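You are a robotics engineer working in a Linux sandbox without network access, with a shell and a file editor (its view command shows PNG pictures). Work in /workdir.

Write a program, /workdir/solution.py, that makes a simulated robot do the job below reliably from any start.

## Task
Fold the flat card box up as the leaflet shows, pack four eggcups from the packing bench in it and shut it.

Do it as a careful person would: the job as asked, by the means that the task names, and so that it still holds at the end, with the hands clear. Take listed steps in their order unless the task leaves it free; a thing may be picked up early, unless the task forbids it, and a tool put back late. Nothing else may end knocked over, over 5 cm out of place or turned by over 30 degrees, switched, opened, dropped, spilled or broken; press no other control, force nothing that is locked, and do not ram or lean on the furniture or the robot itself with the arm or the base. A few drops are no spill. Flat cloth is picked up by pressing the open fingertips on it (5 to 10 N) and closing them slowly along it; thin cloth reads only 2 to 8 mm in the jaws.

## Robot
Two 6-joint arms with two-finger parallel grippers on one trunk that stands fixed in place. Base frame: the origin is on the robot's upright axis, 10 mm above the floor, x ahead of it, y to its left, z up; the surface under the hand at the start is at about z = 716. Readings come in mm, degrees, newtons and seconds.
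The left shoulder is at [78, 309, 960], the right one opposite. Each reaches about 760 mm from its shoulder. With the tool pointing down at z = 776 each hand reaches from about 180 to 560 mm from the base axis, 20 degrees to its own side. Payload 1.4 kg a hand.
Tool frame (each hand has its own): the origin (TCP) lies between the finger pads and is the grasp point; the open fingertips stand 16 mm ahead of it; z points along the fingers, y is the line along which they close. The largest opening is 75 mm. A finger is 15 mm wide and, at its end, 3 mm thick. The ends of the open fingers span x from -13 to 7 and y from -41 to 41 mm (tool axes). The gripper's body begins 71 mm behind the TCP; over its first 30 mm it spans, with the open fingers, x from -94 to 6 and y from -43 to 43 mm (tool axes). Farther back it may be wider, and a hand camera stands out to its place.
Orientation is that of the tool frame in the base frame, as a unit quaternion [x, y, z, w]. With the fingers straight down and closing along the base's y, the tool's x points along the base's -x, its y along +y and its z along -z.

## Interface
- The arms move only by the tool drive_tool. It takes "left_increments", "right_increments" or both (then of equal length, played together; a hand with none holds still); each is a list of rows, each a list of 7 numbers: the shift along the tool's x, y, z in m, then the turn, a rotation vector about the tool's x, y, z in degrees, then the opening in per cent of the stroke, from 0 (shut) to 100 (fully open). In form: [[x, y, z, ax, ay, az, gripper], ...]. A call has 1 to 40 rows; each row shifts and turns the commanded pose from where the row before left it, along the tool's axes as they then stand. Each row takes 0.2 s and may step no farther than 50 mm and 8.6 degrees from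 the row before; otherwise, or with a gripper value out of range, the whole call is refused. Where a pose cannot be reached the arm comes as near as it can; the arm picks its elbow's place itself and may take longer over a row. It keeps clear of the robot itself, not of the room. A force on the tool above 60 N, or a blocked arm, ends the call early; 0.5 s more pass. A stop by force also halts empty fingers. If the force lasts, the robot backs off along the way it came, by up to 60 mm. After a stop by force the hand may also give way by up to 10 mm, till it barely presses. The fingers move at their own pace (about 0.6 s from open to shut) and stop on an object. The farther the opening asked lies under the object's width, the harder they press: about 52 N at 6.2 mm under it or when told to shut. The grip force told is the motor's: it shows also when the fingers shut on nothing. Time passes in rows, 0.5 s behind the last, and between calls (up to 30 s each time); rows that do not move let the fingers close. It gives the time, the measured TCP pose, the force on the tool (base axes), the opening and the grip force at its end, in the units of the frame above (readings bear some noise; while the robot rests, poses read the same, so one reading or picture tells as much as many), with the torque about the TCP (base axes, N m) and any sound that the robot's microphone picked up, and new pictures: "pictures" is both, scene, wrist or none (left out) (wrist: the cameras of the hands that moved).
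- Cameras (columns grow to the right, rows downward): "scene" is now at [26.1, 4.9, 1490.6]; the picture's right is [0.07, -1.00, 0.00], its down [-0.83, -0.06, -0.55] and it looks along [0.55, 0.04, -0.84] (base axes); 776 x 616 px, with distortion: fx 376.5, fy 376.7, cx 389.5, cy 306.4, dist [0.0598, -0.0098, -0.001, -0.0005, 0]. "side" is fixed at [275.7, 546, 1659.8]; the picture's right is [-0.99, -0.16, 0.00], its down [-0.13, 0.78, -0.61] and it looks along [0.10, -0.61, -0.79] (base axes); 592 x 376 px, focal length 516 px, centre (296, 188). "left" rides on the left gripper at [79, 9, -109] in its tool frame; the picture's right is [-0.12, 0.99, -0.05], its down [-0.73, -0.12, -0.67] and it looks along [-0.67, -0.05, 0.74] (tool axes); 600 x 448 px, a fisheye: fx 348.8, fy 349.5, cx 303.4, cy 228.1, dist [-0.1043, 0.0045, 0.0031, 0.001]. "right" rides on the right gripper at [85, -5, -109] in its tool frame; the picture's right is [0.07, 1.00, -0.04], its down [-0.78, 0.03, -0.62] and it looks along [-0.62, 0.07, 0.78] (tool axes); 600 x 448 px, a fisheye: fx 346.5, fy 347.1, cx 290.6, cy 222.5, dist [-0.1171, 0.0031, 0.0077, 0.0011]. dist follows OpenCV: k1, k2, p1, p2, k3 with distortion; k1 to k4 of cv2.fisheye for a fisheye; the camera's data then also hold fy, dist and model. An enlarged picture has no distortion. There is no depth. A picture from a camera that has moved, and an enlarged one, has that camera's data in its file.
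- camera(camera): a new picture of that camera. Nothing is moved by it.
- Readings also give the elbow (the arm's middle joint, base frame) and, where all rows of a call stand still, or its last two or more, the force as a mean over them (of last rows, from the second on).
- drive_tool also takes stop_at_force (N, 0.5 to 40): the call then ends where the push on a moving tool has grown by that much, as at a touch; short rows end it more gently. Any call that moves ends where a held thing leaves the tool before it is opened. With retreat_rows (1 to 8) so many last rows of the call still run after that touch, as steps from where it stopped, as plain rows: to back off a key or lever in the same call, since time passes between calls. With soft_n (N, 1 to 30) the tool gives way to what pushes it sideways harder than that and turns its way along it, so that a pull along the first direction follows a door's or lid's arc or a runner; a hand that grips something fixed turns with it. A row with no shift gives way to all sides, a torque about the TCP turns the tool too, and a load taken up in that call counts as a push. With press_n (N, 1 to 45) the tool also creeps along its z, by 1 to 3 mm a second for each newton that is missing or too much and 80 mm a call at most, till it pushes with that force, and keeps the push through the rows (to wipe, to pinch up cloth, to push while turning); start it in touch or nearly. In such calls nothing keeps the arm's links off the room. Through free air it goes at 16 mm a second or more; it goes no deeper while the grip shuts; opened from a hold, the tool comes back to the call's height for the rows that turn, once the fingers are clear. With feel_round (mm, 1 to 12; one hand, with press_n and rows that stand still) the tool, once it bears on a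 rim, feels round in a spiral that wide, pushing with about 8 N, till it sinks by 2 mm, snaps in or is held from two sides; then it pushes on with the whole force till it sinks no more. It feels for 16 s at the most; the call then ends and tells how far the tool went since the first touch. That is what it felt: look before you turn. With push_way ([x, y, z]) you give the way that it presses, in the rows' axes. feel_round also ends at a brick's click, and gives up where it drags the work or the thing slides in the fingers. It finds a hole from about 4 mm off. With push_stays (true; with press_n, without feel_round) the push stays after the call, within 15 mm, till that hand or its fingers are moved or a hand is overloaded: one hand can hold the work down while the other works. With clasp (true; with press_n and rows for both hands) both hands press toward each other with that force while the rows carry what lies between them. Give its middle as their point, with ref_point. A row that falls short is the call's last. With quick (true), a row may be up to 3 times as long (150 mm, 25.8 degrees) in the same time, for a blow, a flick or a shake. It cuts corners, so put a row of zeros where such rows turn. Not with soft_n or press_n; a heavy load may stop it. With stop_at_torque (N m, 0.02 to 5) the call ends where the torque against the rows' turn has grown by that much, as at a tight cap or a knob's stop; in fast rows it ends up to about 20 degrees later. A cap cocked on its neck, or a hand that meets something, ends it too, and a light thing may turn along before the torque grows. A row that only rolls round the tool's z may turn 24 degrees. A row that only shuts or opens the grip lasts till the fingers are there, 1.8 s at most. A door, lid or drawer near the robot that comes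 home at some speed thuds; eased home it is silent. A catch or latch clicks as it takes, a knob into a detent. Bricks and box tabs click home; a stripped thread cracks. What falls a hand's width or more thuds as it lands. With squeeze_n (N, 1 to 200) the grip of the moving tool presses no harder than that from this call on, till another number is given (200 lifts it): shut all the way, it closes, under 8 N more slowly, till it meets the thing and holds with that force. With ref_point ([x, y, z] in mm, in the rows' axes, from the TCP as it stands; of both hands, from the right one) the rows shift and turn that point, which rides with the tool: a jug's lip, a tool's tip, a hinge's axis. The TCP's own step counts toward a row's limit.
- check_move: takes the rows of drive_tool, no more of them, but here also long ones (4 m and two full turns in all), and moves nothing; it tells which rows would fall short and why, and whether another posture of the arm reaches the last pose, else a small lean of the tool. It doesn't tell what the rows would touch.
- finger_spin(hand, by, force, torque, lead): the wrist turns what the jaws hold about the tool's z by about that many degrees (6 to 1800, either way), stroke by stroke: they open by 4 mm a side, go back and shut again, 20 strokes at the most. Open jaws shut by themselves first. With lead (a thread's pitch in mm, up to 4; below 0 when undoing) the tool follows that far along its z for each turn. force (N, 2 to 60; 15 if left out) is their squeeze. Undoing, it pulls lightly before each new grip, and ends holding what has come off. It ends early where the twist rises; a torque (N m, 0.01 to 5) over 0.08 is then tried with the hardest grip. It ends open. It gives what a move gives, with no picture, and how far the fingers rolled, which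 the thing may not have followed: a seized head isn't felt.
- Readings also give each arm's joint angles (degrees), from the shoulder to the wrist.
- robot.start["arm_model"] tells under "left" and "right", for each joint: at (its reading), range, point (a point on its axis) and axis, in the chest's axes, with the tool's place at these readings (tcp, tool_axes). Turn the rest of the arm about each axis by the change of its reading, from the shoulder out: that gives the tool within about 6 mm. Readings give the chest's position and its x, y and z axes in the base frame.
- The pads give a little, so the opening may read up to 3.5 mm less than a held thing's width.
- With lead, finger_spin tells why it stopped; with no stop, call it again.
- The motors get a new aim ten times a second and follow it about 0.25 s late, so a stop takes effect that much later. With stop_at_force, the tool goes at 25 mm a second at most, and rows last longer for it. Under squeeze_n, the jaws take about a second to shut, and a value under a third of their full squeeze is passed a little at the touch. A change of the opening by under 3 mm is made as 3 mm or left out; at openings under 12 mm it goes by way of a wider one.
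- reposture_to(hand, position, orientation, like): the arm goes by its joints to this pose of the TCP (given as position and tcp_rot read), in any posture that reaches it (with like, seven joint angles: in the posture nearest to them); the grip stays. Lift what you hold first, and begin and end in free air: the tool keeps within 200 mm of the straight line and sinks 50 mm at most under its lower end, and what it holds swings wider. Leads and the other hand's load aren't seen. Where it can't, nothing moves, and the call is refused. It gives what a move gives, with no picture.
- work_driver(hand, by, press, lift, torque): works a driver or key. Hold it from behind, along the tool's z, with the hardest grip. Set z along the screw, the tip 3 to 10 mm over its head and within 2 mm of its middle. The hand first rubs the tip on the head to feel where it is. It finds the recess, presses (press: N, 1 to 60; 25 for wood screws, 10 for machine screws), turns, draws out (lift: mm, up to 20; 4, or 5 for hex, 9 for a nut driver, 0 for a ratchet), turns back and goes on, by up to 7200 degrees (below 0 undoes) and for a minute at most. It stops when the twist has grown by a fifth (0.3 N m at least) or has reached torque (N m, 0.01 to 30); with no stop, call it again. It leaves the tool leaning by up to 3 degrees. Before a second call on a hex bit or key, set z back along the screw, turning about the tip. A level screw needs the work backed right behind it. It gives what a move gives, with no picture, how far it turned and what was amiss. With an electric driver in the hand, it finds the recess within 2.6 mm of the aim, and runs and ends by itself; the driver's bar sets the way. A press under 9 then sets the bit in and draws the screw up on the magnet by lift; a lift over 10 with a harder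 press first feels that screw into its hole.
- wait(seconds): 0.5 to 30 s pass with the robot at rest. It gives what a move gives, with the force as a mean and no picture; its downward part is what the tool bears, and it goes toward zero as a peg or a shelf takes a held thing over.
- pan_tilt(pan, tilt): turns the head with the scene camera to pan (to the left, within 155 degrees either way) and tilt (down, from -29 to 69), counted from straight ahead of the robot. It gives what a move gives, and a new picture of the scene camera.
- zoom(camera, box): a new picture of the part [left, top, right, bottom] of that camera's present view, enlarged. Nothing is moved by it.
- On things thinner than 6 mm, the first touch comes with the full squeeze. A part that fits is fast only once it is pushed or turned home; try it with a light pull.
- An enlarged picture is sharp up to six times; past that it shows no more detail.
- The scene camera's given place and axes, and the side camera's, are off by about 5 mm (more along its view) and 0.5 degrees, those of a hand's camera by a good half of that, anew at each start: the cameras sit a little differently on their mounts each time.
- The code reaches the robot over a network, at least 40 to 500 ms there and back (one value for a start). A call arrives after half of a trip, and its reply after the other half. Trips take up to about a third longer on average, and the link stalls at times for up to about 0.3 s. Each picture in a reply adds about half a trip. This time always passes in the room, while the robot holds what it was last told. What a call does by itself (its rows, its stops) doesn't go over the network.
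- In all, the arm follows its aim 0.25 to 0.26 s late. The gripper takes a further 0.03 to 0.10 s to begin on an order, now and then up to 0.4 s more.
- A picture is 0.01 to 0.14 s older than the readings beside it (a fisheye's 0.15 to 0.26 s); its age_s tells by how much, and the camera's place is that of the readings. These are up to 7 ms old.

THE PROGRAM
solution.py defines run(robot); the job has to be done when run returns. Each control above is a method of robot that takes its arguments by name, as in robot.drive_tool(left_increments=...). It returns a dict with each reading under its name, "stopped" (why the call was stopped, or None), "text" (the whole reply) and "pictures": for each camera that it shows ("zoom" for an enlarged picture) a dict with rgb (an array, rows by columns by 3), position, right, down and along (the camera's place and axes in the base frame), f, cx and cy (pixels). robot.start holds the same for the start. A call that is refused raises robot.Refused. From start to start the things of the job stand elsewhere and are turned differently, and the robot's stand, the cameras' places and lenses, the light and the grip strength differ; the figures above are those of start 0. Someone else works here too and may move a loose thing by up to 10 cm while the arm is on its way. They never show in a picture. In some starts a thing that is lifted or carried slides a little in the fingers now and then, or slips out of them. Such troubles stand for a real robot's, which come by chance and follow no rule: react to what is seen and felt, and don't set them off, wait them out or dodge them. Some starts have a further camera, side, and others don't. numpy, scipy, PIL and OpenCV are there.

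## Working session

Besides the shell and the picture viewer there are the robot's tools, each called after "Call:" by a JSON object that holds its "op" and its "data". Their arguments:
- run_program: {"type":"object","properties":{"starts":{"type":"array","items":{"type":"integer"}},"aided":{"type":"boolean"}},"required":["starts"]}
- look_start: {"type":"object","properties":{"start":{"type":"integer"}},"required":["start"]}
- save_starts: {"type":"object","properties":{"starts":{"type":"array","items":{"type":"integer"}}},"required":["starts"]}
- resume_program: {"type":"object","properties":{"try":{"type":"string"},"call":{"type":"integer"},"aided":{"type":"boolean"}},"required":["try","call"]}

Start 0 reads:
t: 0.0
left_position: [276.6, 441.5, 1009.2]
left_tcp_rot: [0.0, 1.0, 0.005, -0.002]
left_contact_force: [-0.6, 0.6, -0.1]
left_wrist_torque: [0.01, 0.0, -0.02]
left_opening: 74.9
left_grasp_force: 0.0
left_joint angles: [-28.2, 5.5, 0.0, 92.2, 82.2, 90.6, -28.2]
left_elbow: [100.1, 321.0, 1223.0]
right_position: [385.4, -258.5, 928.0]
right_tcp_rot: [0.0, 1.0, 0.004, 0.0]
right_contact_force: [-0.1, 0.2, 0.2]
right_wrist_torque: [0.0, -0.03, -0.02]
right_opening: 74.9
right_grasp_force: 0.0
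right_joint angles: [6.2, 22.7, 0.0, 89.0, 68.2, 89.5, 6.2]
right_elbow: [181.0, -287.0, 1203.9]
chest position: [-0.2, -0.1, 960.0]
chest axes: [[1.0, -0.0002, 0.0], [0.0002, 1.0, 0.0], [0.0, 0.0, 1.0]]
head pan, tilt: [3.9, 56.7]
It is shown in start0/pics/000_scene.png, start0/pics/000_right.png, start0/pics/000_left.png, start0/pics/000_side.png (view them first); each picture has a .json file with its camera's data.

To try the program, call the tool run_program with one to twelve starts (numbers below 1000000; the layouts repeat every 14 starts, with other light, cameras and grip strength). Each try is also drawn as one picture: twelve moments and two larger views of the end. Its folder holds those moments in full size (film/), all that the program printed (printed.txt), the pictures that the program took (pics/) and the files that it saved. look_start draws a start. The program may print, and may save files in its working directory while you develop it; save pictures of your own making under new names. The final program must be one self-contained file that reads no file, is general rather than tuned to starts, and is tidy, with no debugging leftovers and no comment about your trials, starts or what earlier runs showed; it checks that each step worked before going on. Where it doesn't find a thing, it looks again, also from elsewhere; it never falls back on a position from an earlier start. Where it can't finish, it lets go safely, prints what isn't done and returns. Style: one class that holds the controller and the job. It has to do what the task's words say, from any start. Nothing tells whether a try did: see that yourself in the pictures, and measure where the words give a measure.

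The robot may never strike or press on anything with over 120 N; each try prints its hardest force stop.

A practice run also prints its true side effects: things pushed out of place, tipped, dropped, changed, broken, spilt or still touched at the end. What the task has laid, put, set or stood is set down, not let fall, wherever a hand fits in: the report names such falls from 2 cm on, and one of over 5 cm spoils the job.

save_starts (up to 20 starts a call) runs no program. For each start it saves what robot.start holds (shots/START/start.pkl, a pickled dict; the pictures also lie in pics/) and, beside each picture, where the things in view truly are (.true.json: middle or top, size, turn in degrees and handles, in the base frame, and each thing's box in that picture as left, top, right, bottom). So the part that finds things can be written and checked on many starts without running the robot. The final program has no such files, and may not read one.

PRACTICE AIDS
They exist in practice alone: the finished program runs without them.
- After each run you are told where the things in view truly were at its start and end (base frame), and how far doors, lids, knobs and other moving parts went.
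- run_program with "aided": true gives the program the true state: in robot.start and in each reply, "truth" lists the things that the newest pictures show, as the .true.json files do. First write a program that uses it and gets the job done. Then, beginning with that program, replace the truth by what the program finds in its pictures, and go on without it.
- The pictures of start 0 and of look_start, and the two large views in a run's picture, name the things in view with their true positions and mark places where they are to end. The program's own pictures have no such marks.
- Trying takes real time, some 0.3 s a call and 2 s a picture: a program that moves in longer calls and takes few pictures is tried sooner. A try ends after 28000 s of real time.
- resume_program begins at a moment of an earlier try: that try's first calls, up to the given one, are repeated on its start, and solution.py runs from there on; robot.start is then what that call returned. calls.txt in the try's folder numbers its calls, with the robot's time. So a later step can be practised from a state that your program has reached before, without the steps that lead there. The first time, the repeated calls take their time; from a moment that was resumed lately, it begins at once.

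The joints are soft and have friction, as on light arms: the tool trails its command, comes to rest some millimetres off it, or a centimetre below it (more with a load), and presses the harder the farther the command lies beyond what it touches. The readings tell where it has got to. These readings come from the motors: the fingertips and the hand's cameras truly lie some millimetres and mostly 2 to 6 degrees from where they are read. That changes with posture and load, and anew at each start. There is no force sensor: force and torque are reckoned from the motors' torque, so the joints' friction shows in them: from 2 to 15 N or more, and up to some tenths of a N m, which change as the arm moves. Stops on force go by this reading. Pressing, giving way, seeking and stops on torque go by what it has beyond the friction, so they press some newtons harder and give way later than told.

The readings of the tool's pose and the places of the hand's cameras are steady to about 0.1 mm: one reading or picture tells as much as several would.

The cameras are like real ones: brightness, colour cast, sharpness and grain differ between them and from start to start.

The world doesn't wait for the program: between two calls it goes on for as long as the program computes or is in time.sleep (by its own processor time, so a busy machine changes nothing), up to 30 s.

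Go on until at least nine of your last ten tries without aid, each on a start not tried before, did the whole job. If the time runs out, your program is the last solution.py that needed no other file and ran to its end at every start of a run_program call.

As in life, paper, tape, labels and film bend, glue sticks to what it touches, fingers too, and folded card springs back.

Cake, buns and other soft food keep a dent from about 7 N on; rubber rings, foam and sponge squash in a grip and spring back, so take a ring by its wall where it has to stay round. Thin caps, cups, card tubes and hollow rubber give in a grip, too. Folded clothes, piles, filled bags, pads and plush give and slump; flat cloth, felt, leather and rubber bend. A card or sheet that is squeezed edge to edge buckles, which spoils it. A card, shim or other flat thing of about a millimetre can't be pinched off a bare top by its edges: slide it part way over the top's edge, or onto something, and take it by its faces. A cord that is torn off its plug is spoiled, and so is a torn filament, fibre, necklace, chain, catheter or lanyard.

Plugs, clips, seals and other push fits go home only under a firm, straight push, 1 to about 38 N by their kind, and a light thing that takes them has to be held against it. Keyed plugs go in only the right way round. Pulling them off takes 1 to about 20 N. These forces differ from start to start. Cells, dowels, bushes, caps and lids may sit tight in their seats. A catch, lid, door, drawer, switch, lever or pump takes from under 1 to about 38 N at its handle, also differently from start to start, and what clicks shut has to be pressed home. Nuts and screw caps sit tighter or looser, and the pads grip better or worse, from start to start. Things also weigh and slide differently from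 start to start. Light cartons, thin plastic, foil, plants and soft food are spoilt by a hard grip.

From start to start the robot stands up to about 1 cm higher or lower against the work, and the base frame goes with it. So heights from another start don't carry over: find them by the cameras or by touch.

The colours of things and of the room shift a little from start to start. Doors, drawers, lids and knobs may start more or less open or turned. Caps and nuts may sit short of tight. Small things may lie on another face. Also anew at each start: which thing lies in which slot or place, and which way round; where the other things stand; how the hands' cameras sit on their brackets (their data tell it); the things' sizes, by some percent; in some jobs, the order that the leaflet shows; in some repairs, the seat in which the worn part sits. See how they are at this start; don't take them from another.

```bash
cd /workdir; ls -laR . | head -60; cat start0/pics/*.json; nproc; free -g; python3 -c "import cv2, scipy, numpy; print(cv2.__version__, scipy.__version__, numpy.__version__)"
```

```text
.:
total 16
drwxr-xr-x  4 agent agent 4096 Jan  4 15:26 .
drwxr-xr-x 22 root  root  4096 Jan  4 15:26 ..
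drwxr-xr-x  2 agent agent 4096 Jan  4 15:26 pics
drwxr-xr-x  3 agent agent 4096 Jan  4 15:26 start0

./pics:
total 8
drwxr-xr-x 2 agent agent 4096 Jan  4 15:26 .
drwxr-xr-x 4 agent agent 4096 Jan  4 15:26 ..

./start0:
total 12
drwxr-xr-x 3 agent agent 4096 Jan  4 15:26 .
drwxr-xr-x 4 agent agent 4096 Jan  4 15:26 ..
drwxr-xr-x 2 agent agent 4096 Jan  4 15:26 pics

./start0/pics:
total 1732
drwxr-xr-x 2 agent agent   4096 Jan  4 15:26 .
drwxr-xr-x 3 agent agent   4096 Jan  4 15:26 ..
-rw-r--r-- 1 agent agent    271 Jan  1  1970 000_left.json
-rw-r--r-- 1 agent agent 439539 Jan  1  1970 000_left.png
-rw-r--r-- 1 agent agent    273 Jan  1  1970 000_right.json
-rw-r--r-- 1 agent agent 327436 Jan  1  1970 000_right.png
-rw-r--r-- 1 agent agent    272 Jan  1  1970 000_scene.json
-rw-r--r-- 1 agent agent 602625 Jan  1  1970 000_scene.png
-rw-r--r-- 1 agent agent    196 Jan  1  1970 000_side.json
-rw-r--r-- 1 agent agent 370175 Jan  1  1970 000_side.png
{"position": [198.3, 450.1, 1118.1], "right": [0.1228, 0.9908, 0.058], "down": [0.7333, -0.1299, 0.6674], "along": [0.6687, -0.0394, -0.7425], "f": 348.8, "cx": 303.4, "cy": 228.1, "fy": 349.5, "dist": [-0.1043, 0.0045, 0.0031, 0.001], "model": "fisheye", "age_s": 0.216}{"position": [299.9, -264.0, 1037.9], "right": [-0.0662, 0.9967, 0.0466], "down": [0.7843, 0.0231, 0.6199], "along": [0.6169, 0.0776, -0.7832], "f": 346.5, "cx": 290.6, "cy": 222.5, "fy": 347.1, "dist": [-0.1171, 0.0031, 0.0077, 0.0011], "model": "fisheye", "age_s": 0.191}{"position": [26.1, 4.9, 1490.6], "right": [0.0672, -0.9977, 0.0], "down": [-0.8335, -0.0561, -0.5497], "along": [0.5485, 0.0369, -0.8353], "f": 376.5, "cx": 389.5, "cy": 306.4, "fy": 376.7, "dist": [0.0598, -0.0098, -0.001, -0.0005, 0], "model": "radial", "age_s": 0.034}{"position": [275.7, 546.0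, 1659.8], "right": [-0.9868, -0.162, 0.0], "down": [-0.1277, 0.7782, -0.6149], "along": [0.0996, -0.6068, -0.7886], "f": 516.5, "cx": 296.0, "cy": 188.0, "age_s": 0.049}2
               total        used        free      shared  buff/cache   available
Mem:               3           0           3           0           0           3
Swap:              0           0           0
4.12.0 1.16.1 2.3.5
```

View /workdir/start0/pics/000_scene.png

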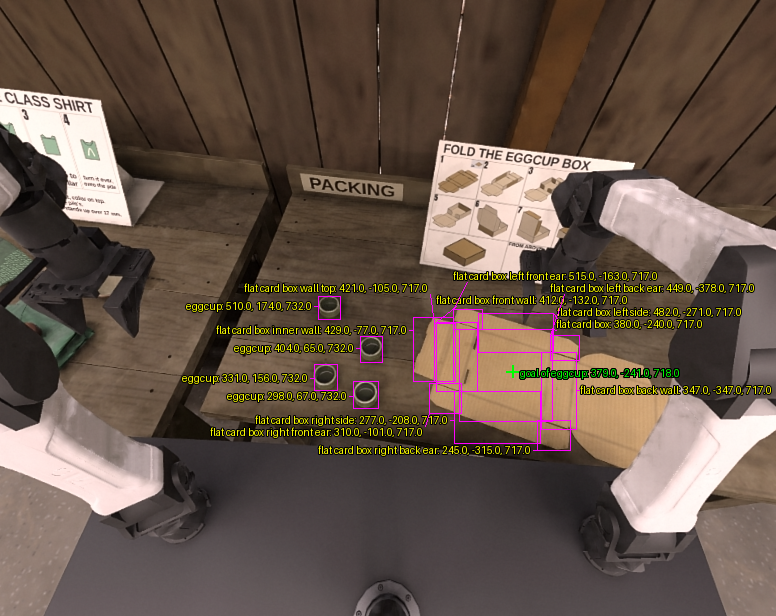

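View /workdir/start0/pics/000_right.png

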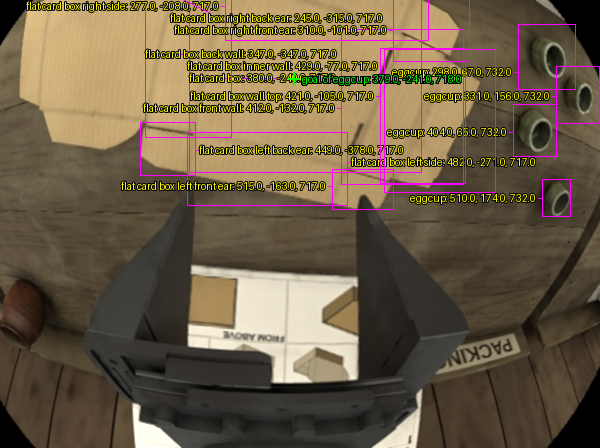

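View /workdir/start0/pics/000_left.png

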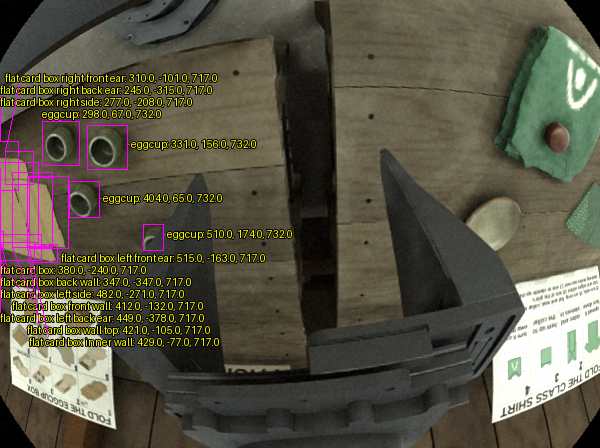

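View /workdir/start0/pics/000_side.png

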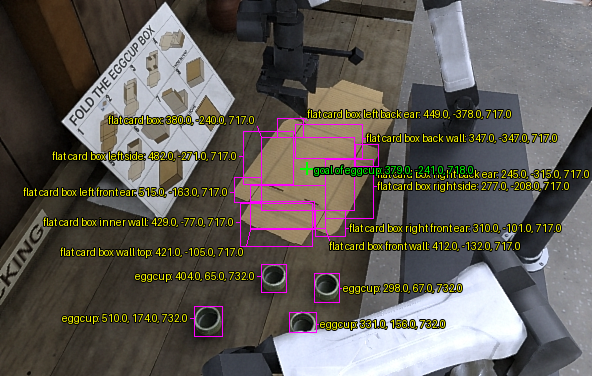

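Call:
{"op": "save_starts", "data": {"starts": [0,1,2,3,4,5,6,7,8,9,10,11,12,13,14,15,16,17,18,19]}}

```text
shots/0: start.pkl, pics/000_scene.true.json, pics/000_right.true.json, pics/000_left.true.json, pics/000_side.true.json
shots/1: start.pkl, pics/000_scene.true.json, pics/000_right.true.json, pics/000_left.true.json, pics/000_side.true.json
shots/2: start.pkl, pics/000_scene.true.json, pics/000_right.true.json, pics/000_left.true.json, pics/000_side.true.json
shots/3: start.pkl, pics/000_scene.true.json, pics/000_right.true.json, pics/000_left.true.json, pics/000_side.true.json
shots/4: start.pkl, pics/000_scene.true.json, pics/000_right.true.json, pics/000_left.true.json, pics/000_side.true.json
shots/5: start.pkl, pics/000_scene.true.json, pics/000_right.true.json, pics/000_left.true.json, pics/000_side.true.json
shots/6: start.pkl, pics/000_scene.true.json, pics/000_right.true.json, pics/000_left.true.json, pics/000_side.true.json
shots/7: start.pkl, pics/000_scene.true.json, pics/000_right.true.json, pics/000_left.true.json, pics/000_side.true.json
shots/8: start.pkl, pics/000_scene.true.json, pics/000_right.true.json, pics/000_left.true.json, pics/000_side.true.json
shots/9: start.pkl, pics/000_scene.true.json, pics/000_right.true.json, pics/000_left.true.json, pics/000_side.true.json
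shots/10: start.pkl, pics/000_scene.true.json, pics/000_right.true.json, pics/000_left.true.json, pics/000_side.true.json
shots/11: start.pkl, pics/000_scene.true.json, pics/000_right.true.json, pics/000_left.true.json, pics/000_side.true.json
shots/12: start.pkl, pics/000_scene.true.json, pics/000_right.true.json, pics/000_left.true.json, pics/000_side.true.json
shots/13: start.pkl, pics/000_scene.true.json, pics/000_right.true.json, pics/000_left.true.json, pics/000_side.true.json
shots/14: start.pkl, pics/000_scene.true.json, pics/000_right.true.json, pics/000_left.true.json, pics/000_side.true.json
shots/15: start.pkl, pics/000_scene.true.json, pics/000_right.true.json, pics/000_left.true.json, pics/000_side.true.json
shots/16: start.pkl, pics/000_scene.true.json, pics/000_right.true.json, pics/000_left.true.json, pics/000_side.true.json
shots/17: start.pkl, pics/000_scene.true.json, pics/000_right.true.json, pics/000_left.true.json, pics/000_side.true.json
shots/18: start.pkl, pics/000_scene.true.json, pics/000_right.true.json, pics/000_left.true.json, pics/000_side.true.json
shots/19: start.pkl, pics/000_scene.true.json, pics/000_right.true.json, pics/000_left.true.json, pics/000_side.true.json
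```

```bash
cd /workdir; ls shots/0 shots/0/pics; cat shots/0/pics/000_scene.true.json; echo; python3 -c "
import pickle
s=pickle.load(open('shots/0/start.pkl','rb'))
for k,v in s.items():
    if k=='pictures':
        for c,p in v.items(): print(c,{a:(b if a!='rgb' else b.shape) for a,b in p.items()})
    else: print(k,repr(v))
"
```

```text
shots/0:
pics
start.pkl

shots/0/pics:
000_left.json
000_left.png
000_left.true.json
000_right.json
000_right.png
000_right.true.json
000_scene.json
000_scene.png
000_scene.true.json
000_side.json
000_side.png
000_side.true.json
{"time_s": 0.0, "things": [{"name": "flat card box", "centre": [380.0, -240.0, 717.0], "size": [163.0, 173.0, 3.0], "yaw": 163.0, "tilt": 0, "foot_top_z": [715.0, 718.0], "box": [459, 329, 552, 421]}, {"name": "eggcup", "centre": [298.0, 67.0, 732.0], "size": [48.0, 48.0, 34.0], "yaw": -6.0, "tilt": 0, "foot_top_z": [715.0, 749.0], "box": [353, 381, 378, 408]}, {"name": "flat card box inside", "top": [379.0, -241.0, 718.0], "size": [136.0, 136.0], "yaw": 163.0}, {"name": "eggcup", "centre": [331.0, 156.0, 732.0], "size": [48.0, 48.0, 34.0], "yaw": 34.0, "tilt": 0, "foot_top_z": [715.0, 749.0], "box": [314, 364, 337, 390]}, {"name": "eggcup", "centre": [510.0, 174.0, 732.0], "size": [48.0, 48.0, 34.0], "yaw": -155.0, "tilt": 0, "foot_top_z": [715.0, 749.0], "box": [318, 296, 340, 319]}, {"name": "eggcup", "centre": [404.0, 65.0, 732.0], "size": [48.0, 48.0, 34.0], "yaw": 135.0, "tilt": 0, "foot_top_z": [715.0, 749.0], "box": [360, 336, 382, 362]}, {"name": "flat card box back wall", "centre": [347.0, -347.0, 717.0], "moves": "turns", "axis": [-0.96, 0.29, 0.0], "pivot": [354.0, -323.0, 717.0], "now": -0.0, "shut_open": [90.0, 0.0], "box": [541, 352, 576, 429]}, {"name": "flat card box left side", "centre":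 [482.0, -271.0, 717.0], "moves": "turns", "axis": [-0.29, -0.96, 0.0], "pivot": [457.0, -264.0, 717.0], "now": -0.0, "shut_open": [90.0, 0.0], "box": [478, 313, 553, 352]}, {"name": "flat card box right side", "centre": [277.0, -208.0, 717.0], "moves": "turns", "axis": [0.29, 0.96, 0.0], "pivot": [302.0, -216.0, 717.0], "now": -0.0, "shut_open": [90.0, 0.0], "box": [454, 391, 540, 443]}, {"name": "flat card box front wall", "centre": [412.0, -132.0, 717.0], "moves": "turns", "axis": [0.96, -0.29, 0.0], "pivot": [405.0, -157.0, 717.0], "now": -0.0, "shut_open": [90.0, 0.0], "box": [436, 322, 477, 391]}, {"name": "flat card box left back ear", "centre": [449.0, -378.0, 717.0], "handles": [[433.0, -396.0, 717.0]], "moves": "turns", "axis": [-0.96, 0.29, 0.0], "pivot": [458.0, -351.0, 717.0], "now": 0.0, "shut_open": [90.0, 0.0], "box": [550, 335, 579, 360]}, {"name": "flat card box right back ear", "centre": [245.0, -315.0, 717.0], "handles": [[242.0, -338.0, 717.0]], "moves": "turns", "axis": [-0.96, 0.29, 0.0], "pivot": [252.0, -288.0, 717.0], "now": 0.0, "shut_open": [90.0, 0.0], "box": [537, 420, 570, 450]}, {"name": "flat card box wall top", "centre": [421.0, -105.0, 717.0], "moves": "turns", "axis": [0.96, -0.29, 0.0], "pivot": [420.0, -108.0, 717.0], "now": -0.0, "shut_open": [90.0, 0.0], "box": [434, 323, 455, 381]}, {"name": "flat card box left front ear", "centre": [515.0, -163.0, 717.0], "handles": [[512.0, -139.0, 717.0]], "moves": "turns", "axis": [0.96, -0.29, 0.0], "pivot": [507.0, -192.0, 717.0], "now": -0.0, "shut_open": [90.0, 0.0], "box": [453, 309, 482, 329]}, {"name": "flat card box right front ear", "centre": [310.0, -101.0, 717.0], "handles": [[321.0, -80.0, 717.0]], "moves": "turns", "axis": [0.96, -0.29, 0.0], "pivot": [301.0, -129.0, 717.0], "now":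 -0.0, "shut_open": [90.0, 0.0], "box": [429, 383, 461, 413]}, {"name": "flat card box inner wall", "centre": [429.0, -77.0, 717.0], "handles": [[434.0, -61.0, 717.0]], "moves": "turns", "axis": [0.96, -0.29, 0.0], "pivot": [422.0, -102.0, 717.0], "now": -0.0, "shut_open": [90.0, 0.0], "box": [413, 317, 453, 381]}]}
stopped None
text 't: 0.0\nleft_position: [276.6, 441.5, 1009.2]\nleft_tcp_rot: [0.0, 1.0, 0.005, -0.002]\nleft_contact_force: [-0.6, 0.6, -0.1]\nleft_wrist_torque: [0.01, 0.0, -0.02]\nleft_opening: 74.9\nleft_grasp_force: 0.0\nleft_joint angles: [-28.2, 5.5, 0.0, 92.2, 82.2, 90.6, -28.2]\nleft_elbow: [100.1, 321.0, 1223.0]\nright_position: [385.4, -258.5, 928.0]\nright_tcp_rot: [0.0, 1.0, 0.004, 0.0]\nright_contact_force: [-0.1, 0.2, 0.2]\nright_wrist_torque: [0.0, -0.03, -0.02]\nright_opening: 74.9\nright_grasp_force: 0.0\nright_joint angles: [6.2, 22.7, 0.0, 89.0, 68.2, 89.5, 6.2]\nright_elbow: [181.0, -287.0, 1203.9]\nchest position: [-0.2, -0.1, 960.0]\nchest axes: [[1.0, -0.0002, 0.0], [0.0002, 1.0, 0.0], [0.0, 0.0, 1.0]]\nhead pan, tilt: [3.9, 56.7]'
t 0.0
left_position [276.6, 441.5, 1009.2]
left_tcp_rot [0.0, 1.0, 0.005, -0.002]
left_contact_force [-0.6, 0.6, -0.1]
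left_wrist_torque [0.01, 0.0, -0.02]
left_opening 74.9
left_grasp_force 0.0
left_joint angles [-28.2, 5.5, 0.0, 92.2, 82.2, 90.6, -28.2]
left_elbow [100.1, 321.0, 1223.0]
right_position [385.4, -258.5, 928.0]
right_tcp_rot [0.0, 1.0, 0.004, 0.0]
right_contact_force [-0.1, 0.2, 0.2]
right_wrist_torque [0.0, -0.03, -0.02]
right_opening 74.9
right_grasp_force 0.0
right_joint angles [6.2, 22.7, 0.0, 89.0, 68.2, 89.5, 6.2]
right_elbow [181.0, -287.0, 1203.9]
chest position [-0.2, -0.1, 960.0]
chest axes [[1.0, -0.0002, 0.0], [0.0002, 1.0, 0.0], [0.0, 0.0, 1.0]]
head pan, tilt [3.9, 56.7]
scene {'position': array([  26.1,    4.9, 1490.6]), 'right': array([ 0.0672, -0.9977,  0.    ]), 'down': array([-0.8335, -0.0561, -0.5497]), 'along': array([ 0.5485,  0.0369, -0.8353]), 'f': 376.5, 'cx': 389.5, 'cy': 306.4, 'fy': 376.7, 'dist': array([ 0.0598, -0.0098, -0.001 , -0.0005,  0.    ]), 'model': 'radial', 'age_s': 0.034, 'rgb': (616, 776, 3)}
right {'position': array([ 299.9, -264. , 1037.9]), 'right': array([-0.0662,  0.9967,  0.0466]), 'down': array([0.7843, 0.0231, 0.6199]), 'along': array([ 0.6169,  0.0776, -0.7832]), 'f': 346.5, 'cx': 290.6, 'cy': 222.5, 'fy': 347.1, 'dist': array([-0.1171,  0.0031,  0.0077,  0.0011]), 'model': 'fisheye', 'age_s': 0.191, 'rgb': (448, 600, 3)}
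left {'position': array([ 198.3,  450.1, 1118.1]), 'right': array([0.1228, 0.9908, 0.058 ]), 'down': array([ 0.7333, -0.1299,  0.6674]), 'along': array([ 0.6687, -0.0394, -0.7425]), 'f': 348.8, 'cx': 303.4, 'cy': 228.1, 'fy': 349.5, 'dist': array([-0.1043,  0.0045,  0.0031,  0.001 ]), 'model': 'fisheye', 'age_s': 0.216, 'rgb': (448, 600, 3)}
side {'position': array([ 275.7,  546. , 1659.8]), 'right': array([-0.9868, -0.162 ,  0.    ]), 'down': array([-0.1277,  0.7782, -0.6149]), 'along': array([ 0.0996, -0.6068, -0.7886]), 'f': 516.5, 'cx': 296.0, 'cy': 188.0, 'age_s': 0.049, 'rgb': (376, 592, 3)}
arm_model {'left': {'at': [-28.18, 5.48, 0.0, 92.21, 82.18, 90.6, -28.16], 'range': [[-148.0, 173.0], [-88.0, 118.0], [0.0, 0.0], [2.0, 175.0], [-88.0, 88.0], [2.0, 178.0], [-118.0, 118.0]], 'point': [[60.0, 300.0, -40.9], [77.6, 309.4, 0.0], [77.6, 309.4, 0.0], [99.9, 321.3, 262.8], [321.0, 439.8, 289.5], [355.9, 458.6, 215.5], [321.0, 440.3, 180.2]], 'axis': [[0.0, 0.0, -1.0], [-0.4723, 0.8814, 0.0], [0.0, 0.0, 0.0], [-0.4723, 0.8814, 0.0], [-0.4723, 0.8814, 0.0], [0.8814, 0.4723, 0.0022], [0.003, -0.0103, 0.9999]], 'slides': [False, False, False, False, False, False, False], 'tcp': [276.6, 441.6, 49.3], 'tool_axes': [[-1.0, -0.0005, 0.003], [-0.0005, 0.9999, 0.0103], [-0.003, 0.0103, -0.9999]]}, 'right': {'at': [6.21, 22.71, 0.0, 89.05, 68.21, 89.5, 6.18], 'range': [[-148.0, 173.0], [-88.0, 118.0], [0.0, 0.0], [2.0, 175.0], [-88.0, 88.0], [2.0, 178.0], [-118.0, 118.0]], 'point': [[60.0, -300.0, -40.9], [79.9, -297.8, 0.0], [79.9, -297.8, 0.0], [181.2, -286.8, 243.5], [429.5, -259.8, 208.5], [468.8, -255.5, 134.5], [429.5, -259.5, 99.2]], 'axis': [[0.0, 0.0, 1.0], [-0.1081, 0.9941, 0.0], [0.0, 0.0, 0.0], [-0.1081, 0.9941, 0.0], [-0.1081, 0.9941, 0.0], [-0.9941, -0.1081, -0.0006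], [-0.0004, 0.0087, -1.0]], 'slides': [False, False, False, False, False, False, False], 'tcp': [385.5, -258.4, -31.8], 'tool_axes': [[-1.0, -0.0005, 0.0004], [-0.0005, 1.0, 0.0087], [-0.0004, 0.0087, -1.0]]}}
```

```bash
cd /workdir; mkdir -p tmp; cat > mont.py <<'E'
import sys,cv2,numpy as np
def mont(files,out,cols=3,scale=1.0,labels=None):
    ims=[cv2.imread(f) if isinstance(f,str) else f for f in files]
    h=max(i.shape[0] for i in ims); w=max(i.shape[1] for i in ims)
    rows=(len(ims)+cols-1)//cols
    M=np.zeros((rows*h,cols*w,3),np.uint8)
    for k,i in enumerate(ims):
        i=i.copy()
        l=labels[k] if labels else (files[k].split('/')[-1] if isinstance(files[k],str) else str(k))
        cv2.putText(i,l,(5,20),0,0.6,(0,255,255),2)
        M[k//cols*h:k//cols*h+i.shape[0],k%cols*w:k%cols*w+i.shape[1]]=i
    if scale!=1: M=cv2.resize(M,None,fx=scale,fy=scale,interpolation=cv2.INTER_AREA)
    cv2.imwrite(out,M)
if __name__=='__main__':
    mont(sys.argv[4:],sys.argv[1],int(sys.argv[2]),float(sys.argv[3]))
E
python3 -c "
from mont import *
mont([f'shots/{i}/pics/000_scene.png' for i in range(0,6)],'tmp/a.png',3,0.85,[str(i) for i in range(6)])
mont([f'shots/{i}/pics/000_scene.png' for i in range(6,12)],'tmp/b.png',3,0.85,[str(i) for i in range(6,12)])
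mont([f'shots/{i}/pics/000_scene.png' for i in range(12,18)],'tmp/c.png',3,0.85,[str(i) for i in range(12,18)])
"
```

```text
(no output)
```

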